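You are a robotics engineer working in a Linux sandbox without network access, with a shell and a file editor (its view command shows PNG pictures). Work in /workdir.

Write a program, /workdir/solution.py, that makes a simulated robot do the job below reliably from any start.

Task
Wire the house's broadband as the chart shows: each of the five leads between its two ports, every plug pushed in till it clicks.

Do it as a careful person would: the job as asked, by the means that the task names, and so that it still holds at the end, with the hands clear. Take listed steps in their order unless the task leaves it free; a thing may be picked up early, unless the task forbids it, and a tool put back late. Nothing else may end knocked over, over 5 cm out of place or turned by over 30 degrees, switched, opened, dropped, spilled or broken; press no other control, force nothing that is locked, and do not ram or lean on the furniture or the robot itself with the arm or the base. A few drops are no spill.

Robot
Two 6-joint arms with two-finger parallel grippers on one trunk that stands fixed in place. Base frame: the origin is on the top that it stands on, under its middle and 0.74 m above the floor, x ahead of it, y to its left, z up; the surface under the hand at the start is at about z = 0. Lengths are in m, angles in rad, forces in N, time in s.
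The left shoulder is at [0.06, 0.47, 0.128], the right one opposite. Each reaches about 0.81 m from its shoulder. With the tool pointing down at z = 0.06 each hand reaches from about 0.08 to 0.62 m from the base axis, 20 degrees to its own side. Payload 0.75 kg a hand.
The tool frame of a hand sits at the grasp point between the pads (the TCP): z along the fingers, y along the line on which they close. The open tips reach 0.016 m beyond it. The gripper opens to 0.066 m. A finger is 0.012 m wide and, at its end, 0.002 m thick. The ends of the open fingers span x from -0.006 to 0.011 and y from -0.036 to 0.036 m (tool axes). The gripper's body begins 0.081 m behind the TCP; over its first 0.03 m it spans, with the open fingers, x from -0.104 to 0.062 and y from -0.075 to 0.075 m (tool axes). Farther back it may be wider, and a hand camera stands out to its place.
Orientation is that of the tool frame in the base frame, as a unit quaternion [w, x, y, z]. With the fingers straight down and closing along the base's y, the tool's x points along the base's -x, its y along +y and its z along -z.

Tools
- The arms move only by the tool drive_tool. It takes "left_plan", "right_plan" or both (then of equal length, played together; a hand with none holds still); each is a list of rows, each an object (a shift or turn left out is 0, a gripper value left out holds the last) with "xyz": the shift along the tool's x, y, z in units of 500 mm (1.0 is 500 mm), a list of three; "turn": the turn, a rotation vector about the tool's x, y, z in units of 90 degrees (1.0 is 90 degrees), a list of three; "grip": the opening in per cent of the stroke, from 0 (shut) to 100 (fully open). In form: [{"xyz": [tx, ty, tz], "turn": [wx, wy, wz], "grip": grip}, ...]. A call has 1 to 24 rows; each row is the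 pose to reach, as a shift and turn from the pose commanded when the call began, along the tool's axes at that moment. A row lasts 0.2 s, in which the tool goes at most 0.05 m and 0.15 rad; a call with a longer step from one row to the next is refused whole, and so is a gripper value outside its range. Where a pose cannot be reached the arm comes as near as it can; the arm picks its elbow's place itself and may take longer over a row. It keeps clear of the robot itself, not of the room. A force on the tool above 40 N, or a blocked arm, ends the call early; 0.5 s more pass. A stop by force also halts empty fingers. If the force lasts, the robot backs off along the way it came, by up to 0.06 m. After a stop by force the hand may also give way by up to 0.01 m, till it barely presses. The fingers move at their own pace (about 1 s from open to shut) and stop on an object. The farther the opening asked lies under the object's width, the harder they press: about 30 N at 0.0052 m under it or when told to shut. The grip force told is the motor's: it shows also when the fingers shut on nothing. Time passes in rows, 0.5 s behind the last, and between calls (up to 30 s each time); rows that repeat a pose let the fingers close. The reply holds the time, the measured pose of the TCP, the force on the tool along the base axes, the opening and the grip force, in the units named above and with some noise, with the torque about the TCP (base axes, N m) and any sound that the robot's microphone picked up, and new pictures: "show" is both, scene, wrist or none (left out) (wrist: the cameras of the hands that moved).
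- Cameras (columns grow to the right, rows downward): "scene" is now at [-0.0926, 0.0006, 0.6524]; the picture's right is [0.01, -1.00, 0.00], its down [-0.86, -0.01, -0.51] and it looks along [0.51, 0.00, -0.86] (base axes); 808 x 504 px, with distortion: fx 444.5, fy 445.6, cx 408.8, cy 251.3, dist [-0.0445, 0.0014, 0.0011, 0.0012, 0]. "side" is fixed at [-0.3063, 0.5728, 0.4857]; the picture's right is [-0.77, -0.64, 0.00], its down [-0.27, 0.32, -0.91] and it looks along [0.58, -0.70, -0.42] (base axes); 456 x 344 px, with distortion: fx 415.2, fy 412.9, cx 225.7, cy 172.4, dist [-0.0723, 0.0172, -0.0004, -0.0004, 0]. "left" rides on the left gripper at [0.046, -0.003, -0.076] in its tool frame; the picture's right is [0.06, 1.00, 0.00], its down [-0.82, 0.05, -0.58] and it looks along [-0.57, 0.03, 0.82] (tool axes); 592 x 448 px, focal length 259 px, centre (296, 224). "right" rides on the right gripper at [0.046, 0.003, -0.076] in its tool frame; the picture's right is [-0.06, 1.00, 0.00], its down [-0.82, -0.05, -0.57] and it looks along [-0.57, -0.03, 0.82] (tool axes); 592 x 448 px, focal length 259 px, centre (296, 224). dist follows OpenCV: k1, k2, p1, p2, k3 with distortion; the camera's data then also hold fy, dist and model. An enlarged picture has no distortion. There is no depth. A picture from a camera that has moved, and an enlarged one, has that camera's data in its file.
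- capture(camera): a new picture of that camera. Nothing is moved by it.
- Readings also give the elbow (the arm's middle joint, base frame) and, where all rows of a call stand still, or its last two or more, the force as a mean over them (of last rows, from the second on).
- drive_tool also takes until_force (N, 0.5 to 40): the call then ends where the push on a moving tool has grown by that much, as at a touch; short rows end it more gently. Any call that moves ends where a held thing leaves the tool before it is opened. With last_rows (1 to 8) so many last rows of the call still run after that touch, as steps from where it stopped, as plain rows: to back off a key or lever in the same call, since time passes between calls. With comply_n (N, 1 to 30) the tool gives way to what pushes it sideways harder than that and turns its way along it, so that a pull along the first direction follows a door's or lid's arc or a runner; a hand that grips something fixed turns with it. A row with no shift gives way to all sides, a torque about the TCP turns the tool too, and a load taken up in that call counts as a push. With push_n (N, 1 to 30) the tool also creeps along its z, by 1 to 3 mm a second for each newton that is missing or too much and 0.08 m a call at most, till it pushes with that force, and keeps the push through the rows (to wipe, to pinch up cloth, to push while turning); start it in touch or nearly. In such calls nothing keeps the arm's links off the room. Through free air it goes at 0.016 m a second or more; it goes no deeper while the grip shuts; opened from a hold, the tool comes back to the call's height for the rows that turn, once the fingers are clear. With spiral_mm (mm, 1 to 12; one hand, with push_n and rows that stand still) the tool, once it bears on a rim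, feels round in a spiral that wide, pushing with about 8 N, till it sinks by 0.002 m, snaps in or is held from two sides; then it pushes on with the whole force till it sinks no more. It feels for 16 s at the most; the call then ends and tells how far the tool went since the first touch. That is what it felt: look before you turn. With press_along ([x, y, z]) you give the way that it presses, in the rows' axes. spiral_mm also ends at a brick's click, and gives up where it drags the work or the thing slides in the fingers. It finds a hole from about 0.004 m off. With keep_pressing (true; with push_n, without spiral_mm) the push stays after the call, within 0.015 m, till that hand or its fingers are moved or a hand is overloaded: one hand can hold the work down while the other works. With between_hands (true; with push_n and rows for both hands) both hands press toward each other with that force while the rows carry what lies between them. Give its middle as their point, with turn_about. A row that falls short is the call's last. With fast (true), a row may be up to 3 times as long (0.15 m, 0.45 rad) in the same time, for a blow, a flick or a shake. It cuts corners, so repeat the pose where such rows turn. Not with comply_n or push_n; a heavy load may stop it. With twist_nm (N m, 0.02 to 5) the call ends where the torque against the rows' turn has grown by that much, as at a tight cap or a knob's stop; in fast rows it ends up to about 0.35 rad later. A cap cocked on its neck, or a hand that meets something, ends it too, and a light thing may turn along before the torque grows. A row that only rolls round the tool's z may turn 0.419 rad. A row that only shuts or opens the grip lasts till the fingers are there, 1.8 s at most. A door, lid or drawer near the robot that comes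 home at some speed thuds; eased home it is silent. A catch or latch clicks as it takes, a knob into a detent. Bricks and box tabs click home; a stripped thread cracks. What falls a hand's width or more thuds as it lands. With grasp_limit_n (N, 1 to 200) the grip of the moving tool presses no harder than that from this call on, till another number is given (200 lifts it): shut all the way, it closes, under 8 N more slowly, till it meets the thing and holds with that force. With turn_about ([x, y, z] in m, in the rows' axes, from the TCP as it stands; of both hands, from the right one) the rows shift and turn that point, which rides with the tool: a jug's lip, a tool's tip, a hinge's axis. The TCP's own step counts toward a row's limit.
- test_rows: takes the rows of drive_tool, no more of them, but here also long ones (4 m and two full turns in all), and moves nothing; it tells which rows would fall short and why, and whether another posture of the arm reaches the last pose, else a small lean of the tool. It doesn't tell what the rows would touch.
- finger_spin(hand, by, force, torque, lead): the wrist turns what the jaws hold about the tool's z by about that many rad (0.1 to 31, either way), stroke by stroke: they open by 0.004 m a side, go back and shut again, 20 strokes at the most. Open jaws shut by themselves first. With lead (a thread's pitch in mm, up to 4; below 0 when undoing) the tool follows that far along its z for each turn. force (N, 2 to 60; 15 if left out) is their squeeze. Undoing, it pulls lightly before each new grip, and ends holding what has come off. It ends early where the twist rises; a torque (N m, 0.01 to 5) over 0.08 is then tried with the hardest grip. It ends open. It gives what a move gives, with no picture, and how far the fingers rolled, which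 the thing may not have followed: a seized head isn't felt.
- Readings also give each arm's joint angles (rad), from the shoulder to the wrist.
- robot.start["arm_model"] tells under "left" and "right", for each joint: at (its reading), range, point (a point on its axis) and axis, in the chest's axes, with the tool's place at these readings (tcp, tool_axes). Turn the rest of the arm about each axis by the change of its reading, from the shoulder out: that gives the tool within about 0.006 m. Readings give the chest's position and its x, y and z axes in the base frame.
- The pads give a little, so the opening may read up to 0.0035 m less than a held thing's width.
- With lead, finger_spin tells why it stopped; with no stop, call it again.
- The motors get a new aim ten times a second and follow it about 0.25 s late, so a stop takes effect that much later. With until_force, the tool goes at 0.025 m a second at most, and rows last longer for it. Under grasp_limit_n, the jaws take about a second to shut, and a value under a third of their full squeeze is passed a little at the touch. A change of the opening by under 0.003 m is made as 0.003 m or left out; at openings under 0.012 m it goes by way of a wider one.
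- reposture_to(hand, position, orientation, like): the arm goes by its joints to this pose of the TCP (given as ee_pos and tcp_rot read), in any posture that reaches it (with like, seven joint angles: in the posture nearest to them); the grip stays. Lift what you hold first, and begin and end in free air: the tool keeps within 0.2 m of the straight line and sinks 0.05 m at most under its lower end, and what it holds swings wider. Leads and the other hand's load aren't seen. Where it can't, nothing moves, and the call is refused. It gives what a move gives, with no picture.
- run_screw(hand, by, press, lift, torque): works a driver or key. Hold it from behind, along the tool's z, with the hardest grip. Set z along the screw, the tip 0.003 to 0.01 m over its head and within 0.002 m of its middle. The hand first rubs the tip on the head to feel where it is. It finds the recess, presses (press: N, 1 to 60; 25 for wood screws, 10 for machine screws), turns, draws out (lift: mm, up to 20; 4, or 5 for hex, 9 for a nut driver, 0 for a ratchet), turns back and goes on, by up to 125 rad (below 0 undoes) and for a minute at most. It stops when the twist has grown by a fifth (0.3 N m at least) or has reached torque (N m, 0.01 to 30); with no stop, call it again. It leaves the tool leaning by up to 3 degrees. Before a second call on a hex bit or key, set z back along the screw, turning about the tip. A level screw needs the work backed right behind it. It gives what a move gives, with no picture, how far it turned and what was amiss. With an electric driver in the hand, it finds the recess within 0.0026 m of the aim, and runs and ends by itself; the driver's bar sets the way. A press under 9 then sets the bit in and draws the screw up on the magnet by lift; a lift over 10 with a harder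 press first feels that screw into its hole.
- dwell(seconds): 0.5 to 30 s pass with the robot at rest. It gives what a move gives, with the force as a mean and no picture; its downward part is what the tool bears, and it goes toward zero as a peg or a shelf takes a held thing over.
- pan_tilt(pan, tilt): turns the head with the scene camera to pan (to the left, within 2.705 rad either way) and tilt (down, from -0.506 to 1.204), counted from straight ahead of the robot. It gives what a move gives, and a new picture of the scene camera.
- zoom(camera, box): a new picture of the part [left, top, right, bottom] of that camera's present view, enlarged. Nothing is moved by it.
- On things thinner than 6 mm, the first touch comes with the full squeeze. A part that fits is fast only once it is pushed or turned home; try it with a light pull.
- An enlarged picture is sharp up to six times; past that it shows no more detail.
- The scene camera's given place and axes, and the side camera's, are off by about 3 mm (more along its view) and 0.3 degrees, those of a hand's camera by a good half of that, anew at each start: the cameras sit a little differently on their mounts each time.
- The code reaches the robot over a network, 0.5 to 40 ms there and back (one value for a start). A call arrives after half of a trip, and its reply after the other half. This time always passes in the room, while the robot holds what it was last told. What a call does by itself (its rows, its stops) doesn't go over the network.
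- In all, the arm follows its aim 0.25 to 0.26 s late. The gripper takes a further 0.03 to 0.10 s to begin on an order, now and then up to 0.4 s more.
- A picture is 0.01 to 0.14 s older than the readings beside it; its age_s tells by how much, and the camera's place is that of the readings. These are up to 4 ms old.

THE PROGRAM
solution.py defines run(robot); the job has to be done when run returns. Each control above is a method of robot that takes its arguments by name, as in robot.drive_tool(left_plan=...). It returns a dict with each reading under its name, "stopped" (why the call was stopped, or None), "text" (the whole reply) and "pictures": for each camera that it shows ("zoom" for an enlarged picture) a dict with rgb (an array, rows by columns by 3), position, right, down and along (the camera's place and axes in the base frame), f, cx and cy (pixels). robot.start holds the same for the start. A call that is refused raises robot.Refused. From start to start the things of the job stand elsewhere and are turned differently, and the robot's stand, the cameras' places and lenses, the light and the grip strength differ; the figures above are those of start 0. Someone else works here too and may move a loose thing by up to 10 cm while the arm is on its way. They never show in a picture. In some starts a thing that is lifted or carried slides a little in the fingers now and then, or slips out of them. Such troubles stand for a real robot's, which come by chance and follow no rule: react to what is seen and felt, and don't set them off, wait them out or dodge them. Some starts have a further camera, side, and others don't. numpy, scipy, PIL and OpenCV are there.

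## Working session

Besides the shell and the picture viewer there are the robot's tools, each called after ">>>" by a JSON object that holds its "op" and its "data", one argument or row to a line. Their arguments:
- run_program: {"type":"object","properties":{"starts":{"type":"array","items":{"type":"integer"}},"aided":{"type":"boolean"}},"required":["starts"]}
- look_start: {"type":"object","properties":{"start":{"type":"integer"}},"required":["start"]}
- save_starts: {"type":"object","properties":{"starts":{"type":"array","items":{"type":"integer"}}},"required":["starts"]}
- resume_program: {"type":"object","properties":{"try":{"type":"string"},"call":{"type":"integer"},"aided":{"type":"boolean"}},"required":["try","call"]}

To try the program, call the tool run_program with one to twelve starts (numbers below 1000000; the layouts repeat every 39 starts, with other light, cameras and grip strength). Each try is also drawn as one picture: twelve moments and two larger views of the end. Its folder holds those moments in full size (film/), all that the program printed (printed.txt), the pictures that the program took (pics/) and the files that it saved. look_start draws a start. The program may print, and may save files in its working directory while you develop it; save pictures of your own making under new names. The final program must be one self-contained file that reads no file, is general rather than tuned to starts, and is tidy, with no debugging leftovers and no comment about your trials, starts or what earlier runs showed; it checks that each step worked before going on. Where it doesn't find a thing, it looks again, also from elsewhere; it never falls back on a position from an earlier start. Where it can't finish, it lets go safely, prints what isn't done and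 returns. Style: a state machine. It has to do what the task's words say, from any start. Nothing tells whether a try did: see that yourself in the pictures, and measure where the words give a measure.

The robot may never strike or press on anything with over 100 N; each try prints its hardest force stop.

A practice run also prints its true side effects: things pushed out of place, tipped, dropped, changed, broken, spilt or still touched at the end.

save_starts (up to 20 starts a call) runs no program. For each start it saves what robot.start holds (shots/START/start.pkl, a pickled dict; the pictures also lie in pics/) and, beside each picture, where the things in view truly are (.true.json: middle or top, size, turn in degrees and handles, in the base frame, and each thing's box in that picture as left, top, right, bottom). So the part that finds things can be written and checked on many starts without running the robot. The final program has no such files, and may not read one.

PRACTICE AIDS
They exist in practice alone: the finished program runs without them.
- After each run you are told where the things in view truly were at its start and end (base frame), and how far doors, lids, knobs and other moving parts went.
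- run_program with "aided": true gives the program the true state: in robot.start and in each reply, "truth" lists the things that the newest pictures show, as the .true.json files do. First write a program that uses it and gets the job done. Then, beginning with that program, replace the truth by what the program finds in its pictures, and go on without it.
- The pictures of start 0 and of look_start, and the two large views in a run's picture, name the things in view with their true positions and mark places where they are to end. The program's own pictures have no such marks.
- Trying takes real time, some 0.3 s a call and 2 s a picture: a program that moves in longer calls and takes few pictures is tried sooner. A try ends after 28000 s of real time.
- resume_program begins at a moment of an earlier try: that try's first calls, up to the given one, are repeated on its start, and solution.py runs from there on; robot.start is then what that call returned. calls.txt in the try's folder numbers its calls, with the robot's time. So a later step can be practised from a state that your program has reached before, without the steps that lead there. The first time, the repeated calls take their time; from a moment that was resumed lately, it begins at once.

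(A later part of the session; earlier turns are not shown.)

View /workdir/dev/v/m.png

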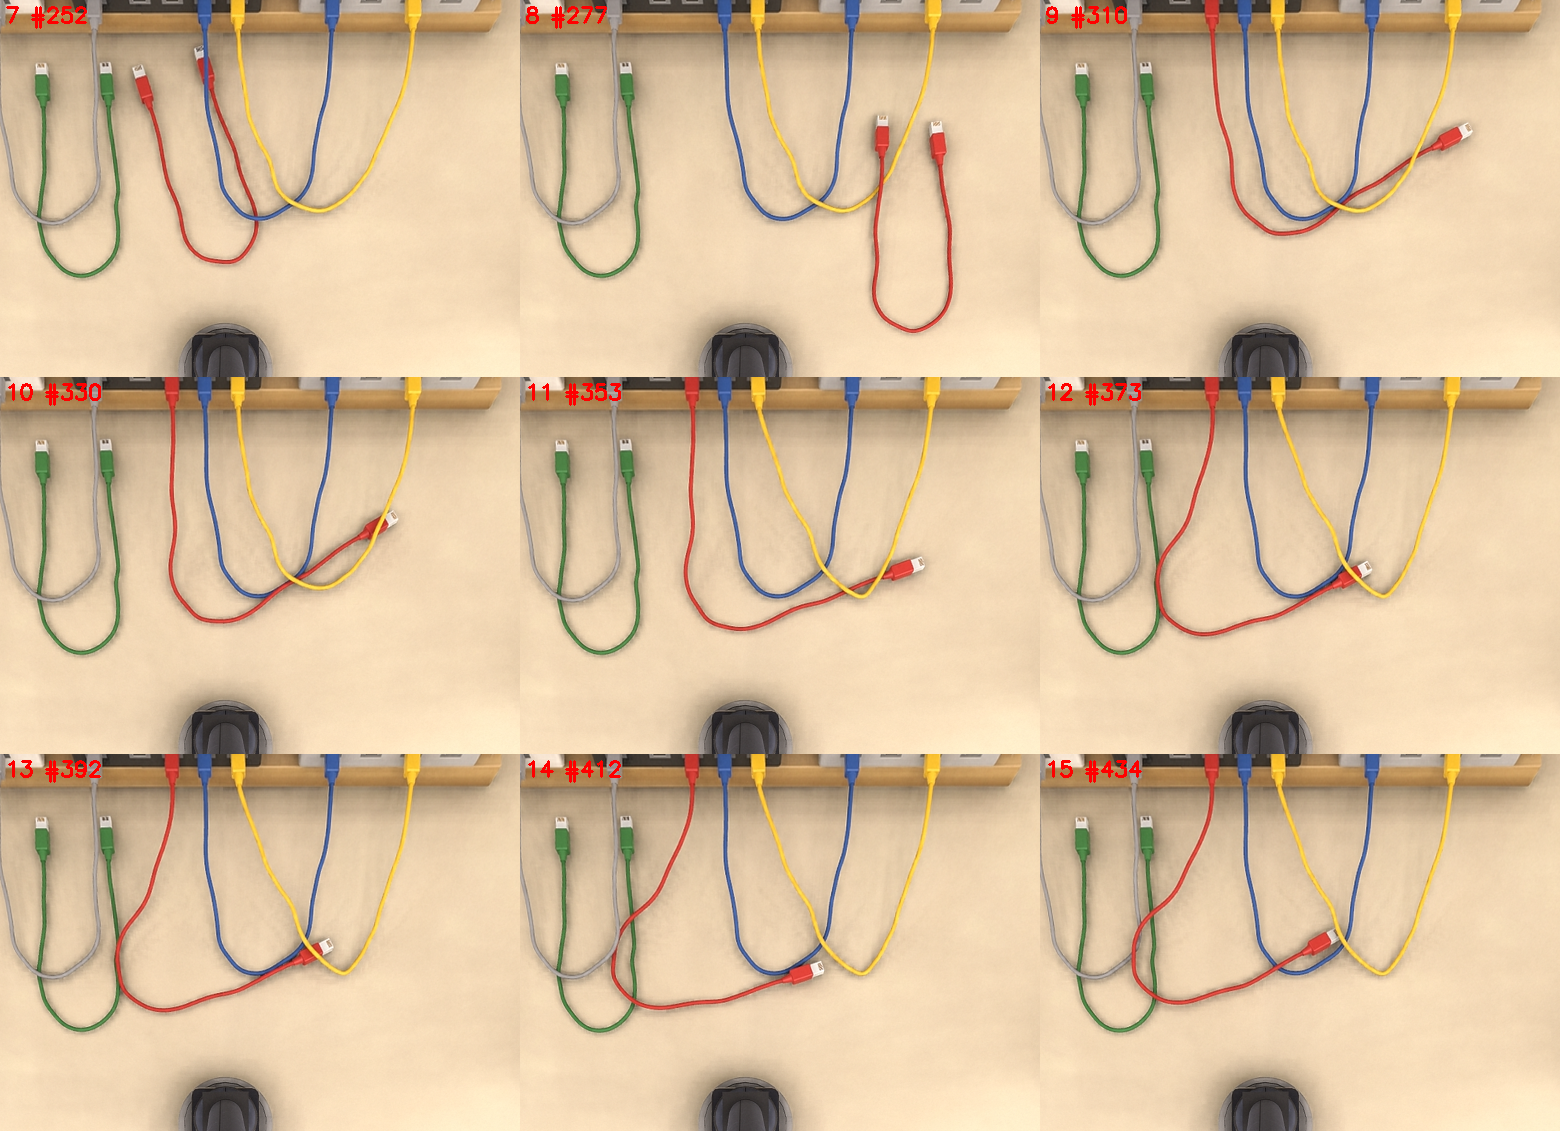

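```bash
cd /workdir && ls && wc -l src/*.py && cat dev/build.py
```

```text
dev
pics
runs
shots
solution.py
src
start0
  209 src/a_geom.py
   96 src/b_board.py
  225 src/c_plug.py
   66 src/d_chart.py
  168 src/d_survey.py
  276 src/e_arm.py
  429 src/f_plan.py
  412 src/g_job.py
 1881 total
import sys,glob,re
final='--final' in sys.argv
parts=[open(f).read() for f in sorted(glob.glob('/workdir/src/*.py'))]
extra=[open('/workdir/dev/'+f).read() for f in sys.argv[1:] if f[0]!='-']
s=''.join(parts)
if final:
    s=''.join(l for l in s.splitlines(True) if not l.strip().startswith('trace('))
    assert 'trace' not in s
elif not any('def trace' in e for e in extra): s+='\n\ndef trace(*a,**k): pass\n'
s+=''.join('\n\n'+e for e in extra)
compile(s,'solution.py','exec')
open('/workdir/solution.py','w').write(s)
```

```bash
cd /workdir && cat src/g_job.py
```

```text
# -------------------------------------------------------------------- the job

HEAD_POSES = [(0, 1.05), (0.3, 1.05), (-0.3, 1.05), (0, 0.85), (0, 1.2)]  # pan and tilt, tried in this order
ENTERED = 4.5 * MM  # a tip that has got so deep is past the port's rim
WIGGLE = 0.12 * MM  # for each newton of push
MOST_ROUNDS = 60


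def righted(T, share):
    """A plug's pose without its roll and with this share of its pitch, turned about the place where it is grasped."""
    pitch = -np.arcsin(T[2, 0])
    pitch *= share * (abs(pitch) > 6 * DEG)
    return flat_pose(*move(T, GRASPED), yaw_of(T)) @ pose(turn=(0, pitch, 0)) @ pose(-GRASPED)


class Job:
    """The state machine. Each state does its part, checks it and gives the next state."""

    def __init__(self, robot):
        self.robot, self.head = robot, Head(robot)
        self.arms = [Arm(robot, "left"), Arm(robot, "right")]
        self.board = self.plan = self.step = self.arm = self.upright = self.held = self.beyond = None
        self.rounds = self.attempts = self.troubles = 0

    def run(self):
        state = self.clear_view
        while state:
            trace("state", state.__name__)
            try:
                state = state()
            except (Trouble, self.robot.Refused) as trouble:
                print(f"{state.__name__}: {trouble}")
                trace("trouble", state.__name__, str(trouble).split(";")[0])
                state = self.after_trouble(state)
        if self.plan is None:
            print("Not done: no lead is wired.")
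            return
        for colour, ports in self.plan.chart.items():
            for port in set(ports) - self.plan.wired:
                print(f"Not done: the {colour} lead is not in {port}.")

    def after_trouble(self, state):
        """The state that follows one that failed."""
        self.troubles += 1
        if self.step is None or self.troubles > 7:
            return None
        return {self.recover: self.let_go, self.lay_down: self.put_back, self.put_back: self.let_go,
                self.let_go: self.withdraw, self.withdraw: self.withdraw}.get(state, self.recover)

    # Getting to know the place

    def clear_view(self):
        for arm in self.arms:
            arm.park()
        return self.find_board

    def find_board(self):
        for pan, tilt in HEAD_POSES:
            self.head.turn(pan, tilt)
            self.board = find_board(self.head.zoom(grid([0.33, 0.53], [-0.42, 0.38], [PORT_HEIGHT])))
            if self.board is not None:
                trace("board", self.board[:3, 3], yaw_of(self.board))
                return self.read_chart
        raise Trouble("the ports were not found")

    def read_chart(self):
        corners = move(self.board, grid([CHART_BEHIND], [-0.36, 0.24], [-0.03, 0.32]))
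        for pan, tilt in HEAD_POSES:
            self.head.turn(pan, tilt - 0.15)
            chart = read_chart(self.head.zoom(corners), self.board)
            if chart:
                self.plan = Planner(self.arms, self.board, chart)
                return self.calibrate
        raise Trouble("the chart could not be read")

    def calibrate(self):
        """Each hand looks at its fingers and at the ports, to learn how it lies beside its readings."""
        spread = np.r_[[8 * MM] * 3, 2 * DEG, 2 * DEG, 3 * DEG]
        for arm in self.arms:
            middle = PORTS["LAN 2"] + 0.01 if arm.sign > 0 else (PORTS["ROOM 2"] + PORTS["ROOM 3"]) / 2
            fingers = arm.find_fingers()
            for back, aside in ((0.12, 0), (0.15, 0.02), (0.10, 0.01)):
                place = self.board @ pose((-back, middle + arm.sign * aside, 0.045), tool_turn(25 * DEG))
                arm.go(place)
                fingers = fingers or arm.find_fingers()
                view, hidden = arm.look(move(self.board, [0, middle, 0]), 1.8)
                fit = sight_ports(view, hidden, arm.camera, self.board, PORTS, spread)
                if fingers and fit.share() > 0.8 and fit.agree.sum() > 200:
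                    break
            else:
                arm.park()
                raise Trouble(f"the {arm.side} hand did not see the ports")
            arm.correct(view, self.board @ inv(fit.T))
            trace("calibrated", arm.side, np.r_[arm.offset, rotvec(arm.twist)], view=view, fits=[fit])
            arm.park()
        return self.survey

    def survey(self):
        """Looks at the table and the ports, and chooses the next errand."""
        plan, self.step = self.plan, None
        self.rounds, self.troubles = self.rounds + 1, 0
        for pan, tilt in HEAD_POSES:
            self.head.turn(pan, tilt)
            table = Survey([self.head.zoom(grid(self.board[0, 3] - [0.42, 0], ys, [0, PORT_HEIGHT]))
                            for ys in ([-0.52, 0.03], [-0.03, 0.52])], self.board)
            for colour, ports in plan.chart.items():
                for port in plan.wired & set(ports):
                    if table.shows_plug(colour, port_pose(self.board, port)) < 0.1:
                        print(f"survey: the {colour} plug has come out of {port}")
                        plan.wired.remove(port)
            if len(plan.wired) == len(PORTS):
                trace("survey", survey=table)
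                return None
            if self.rounds > MOST_ROUNDS:
                raise Trouble("too many tries")
            self.step = plan.next_step(table)
            if self.step:
                self.arm = self.step.arm
                trace("step", self.step.end.colour, self.step.end.port, self.arm.side, self.step.errand + "hook" * bool(self.step.end.hook), self.step.behind)
                return self.hover
        raise Trouble("no loose end of a lead was found within reach")

    # Taking a lead

    def see_spot(self, reach, heights):
        """Looks for what the step takes, within reach of where it is expected, and corrects its pose.
        It may lie higher by these heights, along the line on which the head camera saw it.
        Tells whether a plug's contacts face the hand."""
        arm, step, colour = self.arm, self.step, self.step.end.colour
        seen_ahead = step.behind * (step.behind <= SLEEVE_END)
        expected = ahead(step.spot, seen_ahead)
        view, hidden = arm.look(move(expected, GRASPED), 3.2)
        arm.white = np.median(view.rgb[hidden < 0.5], 0)
        tones = Tones(view, arm.white, (inv(view.T) @ expected)[2, 3], hidden)
        ray, found = (self.head.view.T - expected)[:3, 3], []
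        for height in heights:
            T = inv(view.T) @ pose(ray * height / ray[2]) @ expected
            if step.behind > SLEEVE_END:
                (score, T), contacts = find_cord(tones, T, colour, reach), True
                trace("cord", score, difference(expected, view.T @ T), view=view)
            else:
                score, fit, contacts = find_lying(tones, T, colour, reach)
                trace("plug", score, contacts, fit.share(), difference(expected, view.T @ fit.T), view=view, fits=[fit])
                score, T = ((score + fit.share()) / 2 + 0.2 * contacts) * (fit.share() > 0.5), fit.T
            found.append((score, contacts, view.T @ T))
            if contacts and score > (0.72 if step.behind > SLEEVE_END else 0.95):
                break
        score, contacts, spot = max(found, key=lambda entry: entry[0])
        if score < (0.45 if step.behind > SLEEVE_END else 0.6):
            raise Trouble(f"the {colour} lead is not where it was seen")
        if spot[2, 3] < -3 * MM:
            ray = (view.T - spot)[:3, 3]
            spot = pose(ray * (CORD_RADIUS - spot[2, 3]) / ray[2]) @ spot
        spots = [righted(ahead(spot, -seen_ahead), share) for share in (1, 0.6, 0.3, 0)]
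        fit_for_hand = [T for T in spots if self.plan.hand_is_clear(T @ step.grasp)
                        and arm.ease(T @ step.grasp, behind_tool(T @ step.grasp, HOVER)) > 0.1]
        if not fit_for_hand and norm((spots[-1] - step.spot)[:3, 3]) > 0.012:
            raise Trouble(f"the hand cannot get at the {colour} lead")
        step.spot = (fit_for_hand + spots[-1:])[0]
        return contacts

    def hover(self):
        """Looks at the lead from above. A plug that is the wrong way up is laid anew, for its cord to turn it back."""
        step = self.step
        far = behind_tool(step.spot @ step.grasp, HOVER)
        self.arm.go(above(far, 0.04), far, opening=0.044)
        self.upright = self.see_spot(0.02, [0, 0.015, 0.03, 0.045])
        if not self.upright and step.errand == "wire":
            step.errand = "lay"
            self.plan.overturned[step.end.colour] += 1
            trace("overturned")
        return self.descend

    def descend(self):
        """The fingers go down shut, so that no cord above gets between them, and open just over what they take."""
        arm, step = self.arm, self.step
        arm.go(behind_tool(step.spot @ step.grasp, HOVER), opening=0.002)
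        arm.settle(behind_tool(step.spot @ step.grasp, 0.021), 4 * MM, pace=0.012)
        arm.grip(0.026)
        self.see_spot(0.008, [0])
        return self.straddle

    def straddle(self):
        """The open fingers go down on both sides of the lead."""
        arm, step = self.arm, self.step
        deeper = max(3 * MM - step.spot[2, 3], -5 * MM) if step.behind else 0
        opening, halts = (0.015, [(15, 1.6), (4, 5), (0, 9)]) if step.behind else (0.021, [(15, 1.6), (0, 2.2)])
        for distance, tolerance in np.array(halts) * MM:
            target = behind_tool(above(step.spot, deeper) @ step.grasp, distance)
            error = arm.settle(target, tolerance, pace=0.004, opening=opening) @ step.spot[:3, :3]
            trace("down", np.r_[error, 0, 0, 0], arm.force)
            if (np.abs(error) > (9 * MM if step.behind else [4 * MM, 3 * MM, 4.5 * MM + distance / 3])).any():
                raise Trouble("the fingers did not get down beside the lead")
            if step.behind and distance < 0.01 and arm.force[2] > FIRM_TOUCH:
                arm.go(arm.tool)
                break
        return self.grasp

    def grasp(self):
        arm, step = self.arm, self.step
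        arm.grip(0)
        trace("width", arm.width)
        least, most = ((0.0015, 0.007 if step.behind == SLEEVE_END else 0.0042) if step.behind else
                       (0.009, 0.0145 if self.upright else 0.018))
        if step.behind and arm.width < least and step.spot[2, 3] > 8 * MM:  # the cord lies lower than it seemed
            step.spot = above(step.spot, -8 * MM)
            arm.grip(0.015)
            return self.straddle
        if not least < arm.width < most:
            raise Trouble("the fingers did not close on the lead alone")
        if step.behind and arm.colour_held(step.end.colour) != step.end.colour:
            raise Trouble("the fingers have closed on another lead")
        error = difference(step.spot, arm.tool @ inv(step.grasp))
        self.held = inv(step.grasp) @ pose((-error[0], 0, -error[2]))
        return self.draw_out if step.errand == "draw" else self.lift

    def draw_out(self):
        """Draws the cord along the table, so that its plug slips out from under the other leads."""
        there = self.plan.draw_for(self.step, self.held)[1]
        self.arm.go(above(self.arm.tool, 0.008), above(there, 0.01), pace=0.01)
        return self.let_go

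    def see_held(self, view):
        """Finds anew how the plug sits in the fingers."""
        arm = self.arm
        if arm.width < 0.009:
            raise Trouble("the plug has slipped out of the fingers")
        T = inv(arm.camera) @ self.held
        fit, contacts = find_held(Tones(view, arm.white, T[2, 3]), T)
        trace("held", contacts, fit.share(), difference(inv(self.step.grasp), arm.camera @ fit.T), view=view, fits=[fit])
        if not contacts or fit.share() < 0.7:
            raise Trouble("the plug does not show in the fingers as it should")
        self.held = arm.camera @ fit.T
        ends = move(inv(self.held), FINGER_TIP)[:, 0]
        lean = np.arcsin(self.held[2, 0])
        if ends.max() > -MM or ends.min() < -0.026 or not 12 * DEG < lean < 54 * DEG:
            raise Trouble("the plug has slid too far in the fingers")

    def lift(self):
        arm, step = self.arm, self.step
        drawn = pose(-0.03 * (step.behind > SLEEVE_END) * step.spot[:3, 0]) @ behind_tool(arm.tool, 0.016)
        clear = behind_tool(drawn, CLEAR_BY - 0.016)
        arm.go(drawn, clear, above(clear, max(CARRY_HEIGHT - (clear @ self.held)[2, 3], 0)), pace=0.015)
        if step.errand != "wire":
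            return self.lay_down
        self.see_held(arm.look(move(arm.tool @ self.held, CONTACTS), 3.5)[0])
        return self.carry

    def lower_to(self, tool):
        """Lays the held lead on the table. A plug that hangs from its cord is drawn backward as it comes down."""
        arm, step = self.arm, self.step
        if arm.width < 0.0012:
            raise Trouble("the lead has slipped out of the fingers")
        here = above(arm.tool, tool[2, 3] - arm.tool[2, 3])
        leg = step.behind * rot((0, 0, step.legs)) @ (tool @ self.held)[:3, 0]
        parts, least = ((1.2, 0.9, 0.6), step.behind + 0.02) if step.errand == "shift" else ((0.6,), CARRY_HEIGHT)
        there = next((T for T in (pose(part * leg) @ tool for part in parts) if arm.ease(above(T, least))), tool)
        height = self.plan.carry_height(step, here, there) - LYING_HEIGHT
        trace("lay", tool[:3, 3], height)
        touching = above(tool, -move(tool, FINGER_TIP)[:, 2].min())
        turn = yaw_of(there @ self.held) - yaw_of(here @ self.held)  # the wrist turns by way of straight ahead
        halfway = pose((here + there)[:3, 3] / 2, rot((0, 0, turn / 2)) @ here[:3, :3])
        arm.go(*(above(T, height) for T in (here, halfway, there)), above(touching, 0.014), pace=0.018)
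        for gap in (0.01, 0.007) if step.behind else (0.008, 0.004):
            if arm.force[2] < FIRM_TOUCH / 2:
                arm.go(above(touching, gap), pace=0.004)
        return self.let_go

    def lay_down(self):
        return self.lower_to(self.plan.place_for(self.step, self.held)[1])

    def put_back(self):
        return self.lower_to(self.step.spot @ inv(self.held))

    # Plugging it in

    def tip_error(self):
        """Where the held plug's tip lies in the frame of its port."""
        return difference(port_pose(self.board, self.step.end.port), self.arm.tool @ self.held @ TIP)

    def carry(self):
        arm, port = self.arm, port_pose(self.board, self.step.end.port)
        via = above(ahead(port, -0.035), CARRY_HEIGHT - PORT_HEIGHT) @ inv(self.held @ TIP)
        clear = min(-0.035 - move(inv(port), (arm.tool @ self.held @ TIP)[:3, 3])[0], 0)
        way = [pose(port[:3, 0] * clear) @ arm.tool, via]
        self.attempts = 0
        for lower in (0, 2 * MM, 5 * MM):  # from lower down, more of the port shows past the plug
            arm.go(*way, above(ahead(port, -0.026), -lower) @ inv(self.held @ TIP), pace=0.022)
            if self.sight(4 * MM):
                return self.line_up
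            way = []
        raise Trouble(f"{self.step.end.port} is not in sight")

    def sight(self, spread):
        """Sees the held plug and its port in one picture, and corrects the poses of both; where the plug hides
        the port, the last sight holds. Tells whether the port showed well."""
        arm, port = self.arm, self.step.end.port
        view, hidden = arm.look(move(arm.tool @ self.held, CONTACTS + [0, 0, 0.004]), 3.5)
        self.see_held(view)
        hidden = np.maximum(hidden, plug_mask(view, inv(arm.camera) @ self.held))
        fit = sight_ports(view, hidden, arm.camera, self.board, [port], np.r_[[spread] * 3, [spread / 0.25] * 3])
        points = fit.agree.sum() * (fit.share() > 0.6)
        if points >= 16:
            arm.correct(view, self.board @ inv(fit.T))
        trace("sight", fit.agree.sum(), fit.share(), self.tip_error(), view=view, fits=[fit])
        return points >= 24

    def line_up(self):
        """Brings the tip up to the port. What it is off by at each halt is allowed for at the next."""
        arm, port = self.arm, port_pose(self.board, self.step.end.port)
        self.attempts += 1
        self.beyond = np.zeros(6)
        for gap in (0.009, 0.003):
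            arm.go(stepped(ahead(port, -gap), self.beyond) @ inv(self.held @ TIP), pace=gap / 3 + MM)
            error = self.tip_error() * [0, 1, 1, 1, 1, 1]
            trace("at" if gap > 0.005 else "try", self.tip_error())
            self.beyond -= 0.6 * error.clip(-1.5 * MM, 1.5 * MM)
            if gap > 0.005:
                self.sight(1.2 * MM)
        return self.enter if np.abs(error[:3]).max() < 2 * MM and np.abs(error[3:]).max() < 2 * DEG else self.back_off

    def press(self, advance, force, wiggle=0.0):
        """Aims the tip this much deeper into the port and presses; a wiggle frees it from the port's walls."""
        port, tip = port_pose(self.board, self.step.end.port), self.held @ TIP
        middle = stepped(ahead(port, max(self.tip_error()[0] + advance, 1.5 * MM)), self.beyond)
        around = [middle @ pose((0, -self.arm.sign * wiggle * np.sin(angle), 0.6 * wiggle * np.cos(angle)))
                  for angle in np.arange(0, 360, 45) * DEG if wiggle]
        self.arm.press([T @ inv(tip) for T in around + [middle]], tip[:3, 3], force * port[:3, 0])

    def enter(self):
        """Slides the tip into the port, with a light push once it is there."""
        self.arm.clicked = False
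        for force, wiggle in ((0, 0), (2, 0), (4.5, 0), (7, 0), (6, 1.5 * MM), (8, 2.5 * MM)):
            self.press(2.5 * MM, force, wiggle)
            trace("in", force, self.tip_error(), self.arm.force)
            if self.tip_error()[0] > ENTERED:
                return self.push_home
        return self.back_off

    def push_home(self):
        """Pushes harder and harder till the plug clicks."""
        arm = self.arm
        self.press(3 * MM, 8)
        for advance, force in itertools.product((MM, 2.5 * MM), (12, 15, 18, 21, 24, 27)):
            if arm.clicked or self.tip_error()[0] < ENTERED or arm.width < 0.009:
                break
            with suppress(Stopped):
                self.press(advance, force, force * WIGGLE)
            trace("push", force, self.tip_error(), arm.force, arm.aim_lost, arm.clicked)
        arm.relax()
        trace("relaxed", self.tip_error(), arm.force, arm.clicked)
        return self.seated if arm.clicked else self.back_off

    def back_off(self):
        """Draws the plug out for another try. One that bears the pull has latched after all."""
        arm, inward = self.arm, self.board[:3, 0]
        for force in (1, 2, 3, 4, 5, 7, 9):
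            if self.tip_error()[0] > ENTERED:
                self.press(-2 * MM, -force, 1.5 * MM)
                trace("pull", force, self.tip_error(), arm.force)
        if self.tip_error()[0] > ENTERED:
            arm.relax()
            print(f"back_off: the plug is fast in {self.step.end.port}, but no click was heard")
            return self.seated
        arm.go(pose(inward * (-0.022 - self.tip_error()[0])) @ arm.tool, pace=0.004)
        trace("back", self.tip_error())
        if self.attempts == 4:
            raise Trouble(f"the plug did not go into {self.step.end.port}")
        self.sight(1.5 * MM)
        return self.line_up

    def seated(self):
        self.plan.wired.add(self.step.end.port)
        self.plan.overturned[self.step.end.colour] = 0
        return self.let_go

    # Getting clear

    def let_go(self):
        self.arm.grip(0.021)
        self.held = None
        return self.withdraw

    def withdraw(self):
        """The hand rises toward the board, so that a cord which has caught on a finger goes slack and drops off."""
        arm = self.arm
        outward = (arm.tool[:3, 3] - arm.chain.points[1]) * [1, 1, 0]
        up = pose(unit(outward) * max(0.23 - norm(outward), 0)) @ above(arm.tool, max(0.09 - arm.tool[2, 3], 0))
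        room = max(-0.06 - move(inv(self.board), up[:3, 3])[0], 0)
        tops = [above(pose(part * room * self.board[:3, 0]) @ up, max(height - up[2, 3], 0))
                for height in (0.19, 0.14) for part in (0.6, 0.3, 0)]
        arm.go(up, next((top for top in tops if arm.ease(top)), up), pace=0.015)
        arm.park()
        return self.survey

    def recover(self):
        """After a step that failed: empty fingers go back the way they came; a held lead is to be laid down."""
        arm = self.arm
        arm.relax()
        if self.held is None or arm.width < 0.0012:
            arm.grip(0.021)
            arm.go(behind_tool(arm.tool, np.clip(0.07 - arm.tool[2, 3], 0, CLEAR_BY)), pace=0.01)
            return self.let_go
        back = min(-0.06 - move(inv(self.board), (arm.tool @ self.held)[:3, 3])[0], 0)
        arm.go(pose(self.board[:3, 0] * back) @ arm.tool, pace=0.01)
        return self.lay_down


def run(robot):
    Job(robot).run()
```

```bash
cd /workdir && cat src/f_plan.py
```

```text
# ---------------------------------------------------- choosing what to do next

LEANS = np.array([30, 25, 35, 20, 40, 45]) * DEG  # of a hand that brings a plug to its port
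STEEP_LEANS = np.array([10, 0]) * DEG
SLEEVE_END = 0.03  # how far behind a plug its cord can first be taken
HANGING = 0.11     # taken so far behind its plug, a leg hangs free and untwists
BEND = 48          # at this point of its course, a lead has the middle of the bend that it keeps by itself
CLEAR_BY = 0.052   # how far the hand comes and goes along its fingers, so as to pass the plugs in the ports
HOVER = 0.072      # from how far back along its fingers it first looks at what it is to take
NEAREST = 0.03     # how far before the robot's middle a lead has to lie to be taken
CARRY_HEIGHT = 0.088


def grasp_pose(lean):
    """The tool in a plug's frame, with the finger ends just above the table and behind the boot's front."""
    corners = FINGER_TIP @ tool_turn(lean).T
    return pose((-6.7 * MM - corners[:, 0].max(), 0, -4.8 * MM - corners[:, 2].min()), tool_turn(lean))


def ahead(T, distance):
    return T @ pose((distance, 0, 0))


@dataclass
class Hook:
    """Where a lead's end runs over a leg of another lead and then under it, like a link of a chain,
    or lies across its own other leg."""
    colour: str        # of that leg
    leg: np.ndarray    # a frame along that leg
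    side: int          # the side of the leg on which the end would lie free
    pivot: np.ndarray  # about which place the end is to swing


@dataclass
class End:
    """A loose end of a lead."""
    colour: str
    port: str
    plug: np.ndarray    # its pose, if it shows
    course: np.ndarray  # the cord, from the plug on
    cost: float
    under: dict = None  # for each other lead: the points of the course at which that one lies on top
    hook: Hook = None

    def spot_at(self, k):
        """A frame like a plug's at this point of the course."""
        return flat_pose(*self.course[k], CORD_RADIUS, heading(self.course[k - 1] - self.course[k + 3]))

    def covered(self):
        """The points of the course at which any other lead lies on top."""
        return np.array(sorted(itertools.chain(*self.under.values())), int)


@dataclass
class Step:
    """One errand: an arm takes a lead's end, to wire it, lay it elsewhere or draw it out from under others,
    or takes its bend, to shift the whole lead or turn it over."""
    errand: str
    end: End
    spot: np.ndarray  # what the fingers take: the plug's frame, or a like one on its cord
    behind: float     # how far behind the plug that is
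    cost: float = 0
    legs: float = 0   # for a whole lead: the heading, in the spot's frame, in which its legs are to be laid
    arm: Arm = None
    grasp: np.ndarray = None


class Planner:
    """Weighs the errands that the table offers."""

    def __init__(self, arms, board, chart):
        self.arms, self.board, self.chart = arms, board, chart
        self.table, self.ends, self.leads, self.wired = None, [], {}, set()
        self.tried = []                            # the port and the spot of each errand so far
        self.overturned = dict.fromkeys(chart, 0)  # how often a lead's plugs were found the wrong way up

    def next_step(self, table):
        self.table = table
        self.leads = {colour: table.hanging(colour) if self.begun(colour) else table.maps[colour]
                      for colour in self.chart}
        self.ends = [end for colour in self.chart for end in self.loose_ends(colour)]
        self.find_crossings()
        turns = self.order_costs()
        hooked = {colour for end in self.ends if end.hook for colour in (end.colour, end.hook.colour)}
        steps = [step for end in self.ends for step in self.steps_for(
            end, 8 if end.hook else end.cost + turns.get(end.colour, 0) + 20 * (end.colour in hooked))]
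        steps.sort(key=lambda step: step.cost)
        trace("survey", survey=table, steps=steps)
        best = None
        for step in steps:
            if best and step.cost >= best.cost:
                break
            for way in self.ways_to_grasp(step):
                if way.errand != "wire":
                    way.cost += (self.draw_for if way.errand == "draw" else self.place_for)(way, inv(way.grasp))[0]
                trace("way", way=way)
                if way.cost < (best.cost if best else np.inf):
                    best = way
        if best:
            self.tried.append((best.end.port, best.spot[:2, 3].copy()))
            self.overturned[best.end.colour] *= best.behind < HANGING
        return best

    def on_board(self, points):
        return move(inv(self.board), points)

    def lying(self, x, y, yaw):
        """The pose of a plug on the table, from its place and heading in the board's frame."""
        return self.board @ flat_pose(x, y, LYING_HEIGHT - PORT_HEIGHT, yaw)

    def begun(self, colour):
        return bool(self.wired & set(self.chart[colour]))

    def other_port(self, end):
        return next(name for name in self.chart[end.colour] if name != end.port)

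    # How the leads lie

    def course_from(self, colour, port):
        return self.table.follow(colour, port_pose(self.board, port)[:3, 3], yaw_of(self.board) + np.pi)

    def loose_plugs(self, colour):
        return [plug for plug in self.table.plugs[colour] if plug.score > (0.7 if colour == "grey" else 0.6)
                and self.table.at(self.table.open, move(plug.T, BOOT.mean(0))) > 0.5][:2]

    def lies_overturned(self, colour):
        """Whether a whole lead lies the wrong way up."""
        signs = [plug.overturned for plug in self.loose_plugs(colour)] + [True] * (self.overturned[colour] > 1)
        return not self.begun(colour) and len(signs) > 1 and all(signs)

    def lying_on(self, colour):
        """The other leads that lie on this one, each with a point of its course at which it does."""
        return [(other, k) for end in self.ends if end.colour == colour
                for other, points in end.under.items() if other != colour for k in points]

    def caught_at(self, end):
        """The points at which a lead lies under a wired one so near its bend that, once begun, it stays there."""
        return [k for other, points in end.under.items() for k in points
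                if self.begun(other) and not self.begun(end.colour) and abs(k - BEND) < BEND / 2]

    def loose_ends(self, colour):
        ports = self.chart[colour]
        free = [port for port in ports if port not in self.wired]
        plugs = [plug.T for plug in self.loose_plugs(colour)][:len(free)]
        ends = [(plug, self.table.follow(colour, plug[:3, 3], yaw_of(plug) + np.pi)) for plug in plugs]
        if len(free) == 1:
            ends.append((None, self.course_from(colour, ports[1 - ports.index(free[0])])[::-1]))
        elif free and len(plugs) < 2:
            course = ends[0][1] if ends else self.table.whole_course(colour)
            ends += [(None, course[::-1]), (None, course)][:2 - len(plugs)]
        for k, (plug, course) in enumerate(ends):
            if len(free) == 1:
                yield End(colour, free[0], plug, course, 4 * (plug is None))
            elif len(course) > 8:
                # A lead is best begun with the plug that draws its loop open, which leaves the other one in the clear.
                end = flat_pose(*course[0], 0, heading(course[0] - course[8]))
                rest = ends[1 - k][1][:1] if len(plugs) == 2 else course
                bend = np.diff(np.unwrap(heading(np.diff(course, axis=0).T))).sum()
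                crossed = abs(bend) > np.pi or self.table.own_crossing(course)
                outward = np.sign(bend if crossed else (course[0] - rest.mean(0)) @ end[:2, 1])
                port = ports[int(outward < 0)]
                opening = outward * (PORTS[port] - self.on_board(end[:3, 3])[1])
                short = (PORTS[ports[0]] - PORTS[ports[1]] - 0.07) / 2 - opening
                cost = 4 * (plug is None) + np.clip(short, 0, 0.03) / 0.02 + np.clip(-opening, 0, 0.12) / 0.02
                # On its tether, the other plug has to come within reach of an arm that gets to its port.
                farthest = self.lying(-0.1, PORTS[port] - outward * 0.255, -outward * 0.85)
                cost += 4 * (not self.handy(self.takers(ports[int(outward > 0)]), [farthest]))
                yield End(colour, port, plug, course, cost)

    def find_crossings(self):
        """Notes where each end lies under other leads, and which ends are hooked through one another."""
        cords = {colour: np.vstack([np.ones((1, 2))] + [end.course for end in self.ends if end.colour == colour]
                                   + [self.course_from(colour, port) for port in self.wired & set(ports)])
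                 for colour, ports in self.chart.items()}
        for end in self.ends:
            end.under = {other: [k for k in self.table.hidden_by(other, end.colour, end.course)
                                 if norm(cords[other] - end.course[k]).min() < 9 * MM] for other in cords}
        loose = [end for end in self.ends if not self.begun(end.colour)]
        for end, other in itertools.permutations(loose, 2):
            under, crossed = (min(ks, default=0) for ks in (end.under[other.colour], other.under[end.colour]))
            over = norm(end.course[:under + 1] - other.course[crossed])
            straight = all(norm(course[k] - course[0]) > 0.8 * k * CORD_STEP
                           for course, k in ((end.course, under), (other.course, crossed)))
            if straight and over.min() < 9 * MM and over.argmin() < under - 2:
                leg = flat_pose(*other.course[0], LYING_HEIGHT, heading(other.course[0] - other.course[crossed]))
                side = -np.sign((end.course[0] - other.course[0]) @ leg[:2, 1])
                end.hook = Hook(other.colour, leg, side, end.course[under])
        for end in loose:
            course, (over, under) = end.course, self.table.own_crossing(end.course) or (0, 0)
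            if under < over:
                end.under[end.colour] = [under]
            elif over < under:
                leg = flat_pose(*course[-1], LYING_HEIGHT, heading(course[-1] - course[under - 4]))
                side = -np.sign((course[0] - course[under]) @ leg[:2, 1])
                end.hook = Hook(end.colour, leg, side, course[(over + under) // 2])

    # The order of the leads

    def hindrance(self, first, later):
        """How much a lead, hanging from its two ports, will be in the way of one that is wired after it."""
        left, right = (PORTS[name] for name in self.chart[first])
        half, along = (left - right) / 2, np.linspace(-1, 1, 101)
        loop = np.c_[-0.034 - (0.215 - 0.42 * half) * (1 - np.abs(along) ** (0.24 / half)), right + half * (1 + along)]
        left, right = (PORTS[name] for name in self.chart[later])
        cost = any(right < PORTS[name] < left for name in self.chart[first]) * (0.093 / (left - right)) ** 2
        cost += 3 * any(end.under[later] for end in self.ends if end.colour == first)
        for end in self.ends:
            if end.colour == later and end.plug is not None:
                x, y, _ = self.on_board(move(end.plug, GRASPED))
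                inside = x > np.interp(y, loop[:, 1], loop[:, 0])
                cost += np.exp(-(norm(loop - (x, y)).min() / 0.035) ** 2) + 0.3 * inside
        return cost

    def order_costs(self):
        """For each lead that is not begun: the cost of beginning it next. Begun ones are to be finished first."""
        waiting = [colour for colour in self.chart if not self.begun(colour)]
        pairs = {pair: self.hindrance(*pair) for pair in itertools.permutations(waiting, 2)}
        totals = {order: sum(pairs[pair] for pair in itertools.combinations(order, 2))
                  for order in itertools.permutations(waiting)}
        return {colour: 22 + 5 * (min(totals[order] for order in totals if order[0] == colour) - min(totals.values()))
                for colour in waiting}

    # Where to take a lead

    def shifts_for(self, end, cost):
        """The steps that lift a lead by its bend and lay it anew, if it lies overturned or caught."""
        course, overturned, steps = end.course, self.lies_overturned(end.colour), []
        if overturned or self.caught_at(end):
            for k in range(BEND - (13 if overturned else 4), min(BEND + 3, len(course) - 4), 3):
                spot = end.spot_at(k)
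                step = Step("shift", end, spot, k * CORD_STEP, (6 if overturned else cost) + abs(k + 2 - BEND) / 2)
                step.legs = heading((course.mean(0) - course[k]) @ spot[:2, :2]) * (-1 if overturned else 1)
                for other in dict(self.lying_on(end.colour)):  # it would be lifted too, if loose or round the hand
                    around = self.crossings(self.leads[other], spot, pose(-0.2 * self.board[:3, 0]) @ spot)
                    step.cost += 12 * around if self.begun(other) else 25
                steps.append(step)
        return steps

    def steps_for(self, end, cost):
        course, covered, overturned, steps = end.course, end.covered(), self.overturned[end.colour] > 1, []
        if end.plug is not None:
            steps += [Step("wire", end, end.plug, 0, 30 * bool(end.hook)), Step("lay", end, end.plug, 0, 1.5),
                      Step("lay", end, ahead(end.plug, -SLEEVE_END), SLEEVE_END, 1.7)]
        for k in range(9, min(46, len(course) - 4), 2):
            spot = end.spot_at(k)
            steps.append(Step("draw", end, spot, k * CORD_STEP, 3 + k / 20) if (covered < k).any() else
                         Step("lay", end, spot, k * CORD_STEP, 1.5 + (k / (14 if self.begun(end.colour) else 10)) ** 2))
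        for step in steps:
            caught = [k for k in self.caught_at(end) if step.errand == "lay" or k > BEND - 4]
            step.cost += cost + 12 * (overturned and step.behind < HANGING)
            if step.errand != "draw" and (caught or end.under[end.colour] or self.lies_overturned(end.colour)):
                step.cost += 10
        high, low = self.other_leads(end.colour, False), self.other_leads(end.colour, True)
        weights = self.table.at(self.table.low, course[covered]) if len(covered) else 0
        # A loose lead that lies on top would be dragged along, and is better taken away first.
        dragged = min((min(points) for colour, points in end.under.items() if points and not self.begun(colour)),
                      default=np.inf)
        steps = [step for step in steps + self.shifts_for(end, cost) if step.spot[0, 3] > NEAREST]
        for step in steps:
            step.cost += 25 * (dragged * CORD_STEP < step.behind + 0.05)
            # A cord that lies across just behind the fingers would be lifted too.
            beyond = covered * CORD_STEP - step.behind
            lifted = (weights * (beyond >= 0) * (2 - beyond / 0.04).clip(0, 1)).max(initial=0)
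            step.cost += 8 * lifted * (step.errand != "draw")
            step.cost += 10 * self.crowding(high if step.behind else low, step.spot)
            step.cost += sum(0.5 + 4 * (norm(at - step.spot[:2, 3]) < 12 * MM)
                             for name, at in self.tried if name == end.port)
        return steps

    def other_leads(self, colour, lying):
        """A map of the other leads; if lying, the cords that hang high from their ports count for little."""
        return np.max([lead * (self.table.low if lying and self.begun(other) else 1)
                       for other, lead in self.leads.items() if other != colour], 0).astype(np.float32)

    def crowding(self, others, spot, margin=0):
        """About how many cords lie where the fingers would come down on this spot."""
        points = grid(np.arange(-20 - margin, 2 + margin), np.arange(-14 - margin, 15 + margin), [0]) * MM
        return float(self.table.at(others, move(spot, points)).mean() / 0.2)

    def crossings(self, others, start, end):
        """About how many cords lie across the straight way between two poses."""
        points = np.linspace(start[:3, 3], end[:3, 3], int(norm((end - start)[:2, 3]) / MM) + 1)
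        return float(self.table.at(others, points).sum() / 7)

    def hand_is_clear(self, tool):
        """Whether the hand, on its way down to this pose, keeps off the table, the board and the plugs in it."""
        x, y, z = self.on_board(np.vstack([move(behind_tool(tool, back), HAND) for back in (0, 0.015, 0.03)])).T
        hit = (y > BOARD_ENDS[0]) & (y < BOARD_ENDS[1]) & np.where(z < -0.033, x > -0.023, (x > -0.004) & (z < 0.036))
        for port in self.wired:
            hit |= (x > -0.038) & (np.abs(z) < 0.01) & (np.abs(y - PORTS[port]) < 0.01)
        return not hit.any() and move(tool, BODY)[:, 2].min() > 0.01

    def port_ease(self, arm, port, grasp):
        seat = port_pose(self.board, port)
        return arm.ease(seat @ grasp, ahead(seat, -0.05) @ grasp)

    def takers(self, port):
        """The arms and grasps with which a plug is easily brought to this port."""
        return [(arm, grasp) for arm in self.arms for grasp in map(grasp_pose, LEANS[[0, 3, 4]])
                if self.port_ease(arm, port, grasp) > 0.3]

    @staticmethod
    def handy(takers, rests):
        """Whether one of the takers reaches a plug in all of these poses, with a little to spare."""
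        return any(arm.ease(*(pose((0.012, -0.016 * arm.sign, 0)) @ rest @ grasp for rest in rests),
                            *(behind_tool(rest @ grasp, HOVER + 0.01) for rest in rests)) > 0.35
                   for arm, grasp in takers)

    def ways_to_grasp(self, step):
        """The step as each arm would do it, with the lean that suits it best. The less handy arm costs more."""
        choices, ways, port = [], [], step.end.port
        leans = {"wire": LEANS, "shift": STEEP_LEANS}.get(step.errand, np.r_[LEANS, STEEP_LEANS])
        for arm, (rank, lean) in itertools.product(self.arms, enumerate(leans)):
            grasp = grasp_pose(lean)
            tool = step.spot @ grasp
            ease = self.hand_is_clear(tool) and arm.ease(tool, behind_tool(tool, CLEAR_BY))
            if step.errand == "wire" and ease:
                ease = min(ease, self.port_ease(arm, port, grasp))
            far = behind_tool(tool, HOVER)
            if ease > 0.3 and arm.ease(far, above(far, 0.04)):
                lever = abs(port_pose(self.board, port)[1, 3] - arm.chain.points[0][1])
                choices.append((1 - ease + 0.05 * rank + lever, arm, grasp))
        for _, arm, grasp in sorted(choices, key=lambda choice: choice[0]):
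            if all(way.arm is not arm for way in ways):
                ways.append(replace(step, cost=step.cost + 3 * len(ways), arm=arm, grasp=grasp))
        return ways

    # Where to bring a lead

    def slack(self, step, point):
        """How much cord is to spare between a lead's wired end and the fingers at this point."""
        other = self.other_port(step.end)
        used = norm(port_pose(self.board, other)[:3, 3] - point) if other in self.wired else 0
        return LEAD_LENGTH - step.behind - used

    def carry_height(self, step, *tools):
        """The height at which the step's plug hangs free, as far as the arm and the cord allow it over these poses."""
        for height in np.arange(step.behind + 0.04, CARRY_HEIGHT, -0.01):
            raised = [above(tool, height) for tool in tools]
            if step.arm.ease(*raised) and all(self.slack(step, tool[:3, 3]) > 0.07 for tool in raised):
                return height
        return CARRY_HEIGHT

    def draw_for(self, step, held):
        """Where to draw a cord along the table for its plug to come out from under other leads.
        Gives the cost and the tool's pose there."""
        covered, others = step.end.covered(), self.other_leads(step.end.colour, False)
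        last = covered[covered * CORD_STEP < step.behind].max()
        pivot, best = step.end.course[last], (np.inf, step.spot @ inv(held))
        for turn, length in grid(np.arange(-60, 61, 30) * DEG, np.arange(0.04, 0.21, 0.04)):
            there = ahead(step.spot @ pose(turn=(0, 0, turn)), -length)
            drawn = norm(there[:2, 3] - pivot) - (step.behind - last * CORD_STEP)
            cost = abs(last * CORD_STEP + 0.05 - drawn) / 0.04 + abs(turn)
            cost += 2 * self.crossings(others, step.spot, there)
            tool = there @ inv(held)
            if (drawn > 0.02 and cost < best[0] and self.slack(step, there[:3, 3]) > 0.05
                    and step.arm.ease(tool, above(tool, 0.09)) > 0.2):
                best = cost, tool
        return best

    def places_to_unhook(self, step, others):
        """Places across the leg of the other lead, from where the plug's cord passes under that lead only."""
        leg, side, pivot = step.end.hook.leg, step.end.hook.side, step.end.hook.pivot
        for x, y in grid(np.arange(-0.16, 0.13, 0.01), side * np.array([0.028, 0.036, 0.044])):
            at = move(leg, (x, y, 0))
            place = flat_pose(*at, heading(unit(at[:2] - pivot) + leg[:2, 0]))
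            if self.on_board(at)[0] < -0.07 and (at[:2] - pivot) @ leg[:2, 0] > 0.03:
                drawn = norm(at[:2] - pivot) - norm(step.end.course[0] - pivot)
                yield abs(drawn) / 0.03 + 5 * self.crowding(others, place, 8), [place]

    def places_to_shift(self, step, others):
        """Places with room for a whole lead."""
        room = grid(np.arange(-0.26, 0.05, 0.015), np.arange(-0.06, 0.07, 0.015), [0])
        taken_up = blur(60 * others + 40 * ~(self.table.open & (self.table.before > 0.035)), 8)
        for x, y, yaw in grid(np.arange(0.1, 0.42, 0.03), np.arange(-0.42, 0.43, 0.03), np.arange(-75, 76, 15) * DEG):
            place = flat_pose(x, y, LYING_HEIGHT, yaw)
            if ahead(place, -step.behind)[0, 3] > NEAREST:
                cost = self.table.at(taken_up, move(place, room)).mean()
                yield cost + 3 * yaw ** 2 + norm(step.end.course[0] - (x, y)) / 0.2, [place]

    def places_by_port(self, step, others):
        """Clear places before the board: for each its cost, and how the plug may come to lie there."""
        end, other = step.end, self.other_port(step.end)
        outward, tied = np.sign(PORTS[end.port] - PORTS[other]), other in self.wired
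        now = self.on_board(ahead(step.spot, step.behind)[:3, 3])[:2]
        middle = self.on_board([*end.course[:43][-1], 0])[:2]
        near = BEND + 6 if tied else 36
        pivots = [self.on_board([*end.course[k], 0])[:2] for k in end.covered()[:1] if k < near]
        over = [self.leads[colour] for colour, points in end.under.items() if min(points, default=near) < near]
        bend = end.course[:BEND + 1][-1]
        leg = flat_pose(*bend, 0, heading(step.spot[:2, 3] - bend))
        for x, y in grid(-np.arange(0.085, 0.31, 0.015), PORTS[end.port] + np.arange(-0.27, 0.28, 0.015)):
            span = outward * (y - PORTS[other])
            # Once it is let go, the springy cord turns the plug outward by about this angle.
            sprung = min(max(tied * (2.4 * span - 5.2 * x - 0.37), outward * heading((x, y) - middle) - 0.14), 1.2)
            place = self.lying(x, y, 0.7 * outward * sprung)
            taken = ahead(place, -step.behind)
            if taken[0, 3] < NEAREST or from_robot(taken[:3, 3]) < 0.6 * step.behind:
                continue
            if tied and (span < 0.06 or np.hypot(x, span) > 0.35 or self.slack(step, taken[:3, 3]) < 0.08):
                continue
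            cost = 5 * self.crowding(others, ahead(place, 0.005), 12)
            cost += norm(now - (x, y)) / 0.2 + abs(y - PORTS[end.port]) / 0.4
            cost += 0.4 * self.crossings(others, step.spot, taken)
            cost += 0.8 * self.crossings(others, place, ahead(taken, -0.08))
            cost += sum(norm(at - place[:2, 3]) < 0.03 for name, at in self.tried if name == end.port)
            cost += max(np.hypot(x, span) - 0.29, 0) / 0.01 if tied else max(outward * (now[1] - y), 0) / 0.04
            cost += 4 * sum(self.crossings(lead, step.spot, taken) for lead in over)  # it would wind round these
            cost += sum(max(0.08 - ((x, y) - pivot) @ unit(now - pivot), 0) / 0.01 for pivot in pivots)
            along, aside, _ = move(inv(leg), taken[:3, 3])  # brought back past its bend, the leg would fold
            cost += max(0.07 - 0.3 * step.behind - np.hypot(max(along, 0), aside / 2), 0) / 0.005
            yield cost, [place, place @ pose(turn=(0, 0, outward * (0.3 * sprung + 0.15)))]

    def place_for(self, step, held):
        """A place for the step's plug, if possible one from where an arm can take it to its port.
        Gives its cost and the tool's pose there; where there is none, the pose where it was taken."""
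        places, makeshift = ((self.places_to_shift, 2) if step.errand == "shift" else
                             (self.places_to_unhook, 0) if step.end.hook else (self.places_by_port, 12))
        height = step.behind + 0.03 if step.errand == "shift" else CARRY_HEIGHT
        takers, best = self.takers(step.end.port), (np.inf, step.spot @ inv(held))
        for cost, rests in sorted(places(step, self.other_leads(step.end.colour, False)), key=lambda entry: entry[0]):
            if cost >= best[0]:
                break
            tool = ahead(rests[0], -step.behind) @ pose(turn=(0, 0, -step.legs)) @ inv(held)
            if self.hand_is_clear(tool) and step.arm.ease(tool, above(tool, height)) > 0.3:
                best = min(best, (cost + makeshift * (not self.handy(takers, rests)), tool), key=lambda entry: entry[0])
        return best
```

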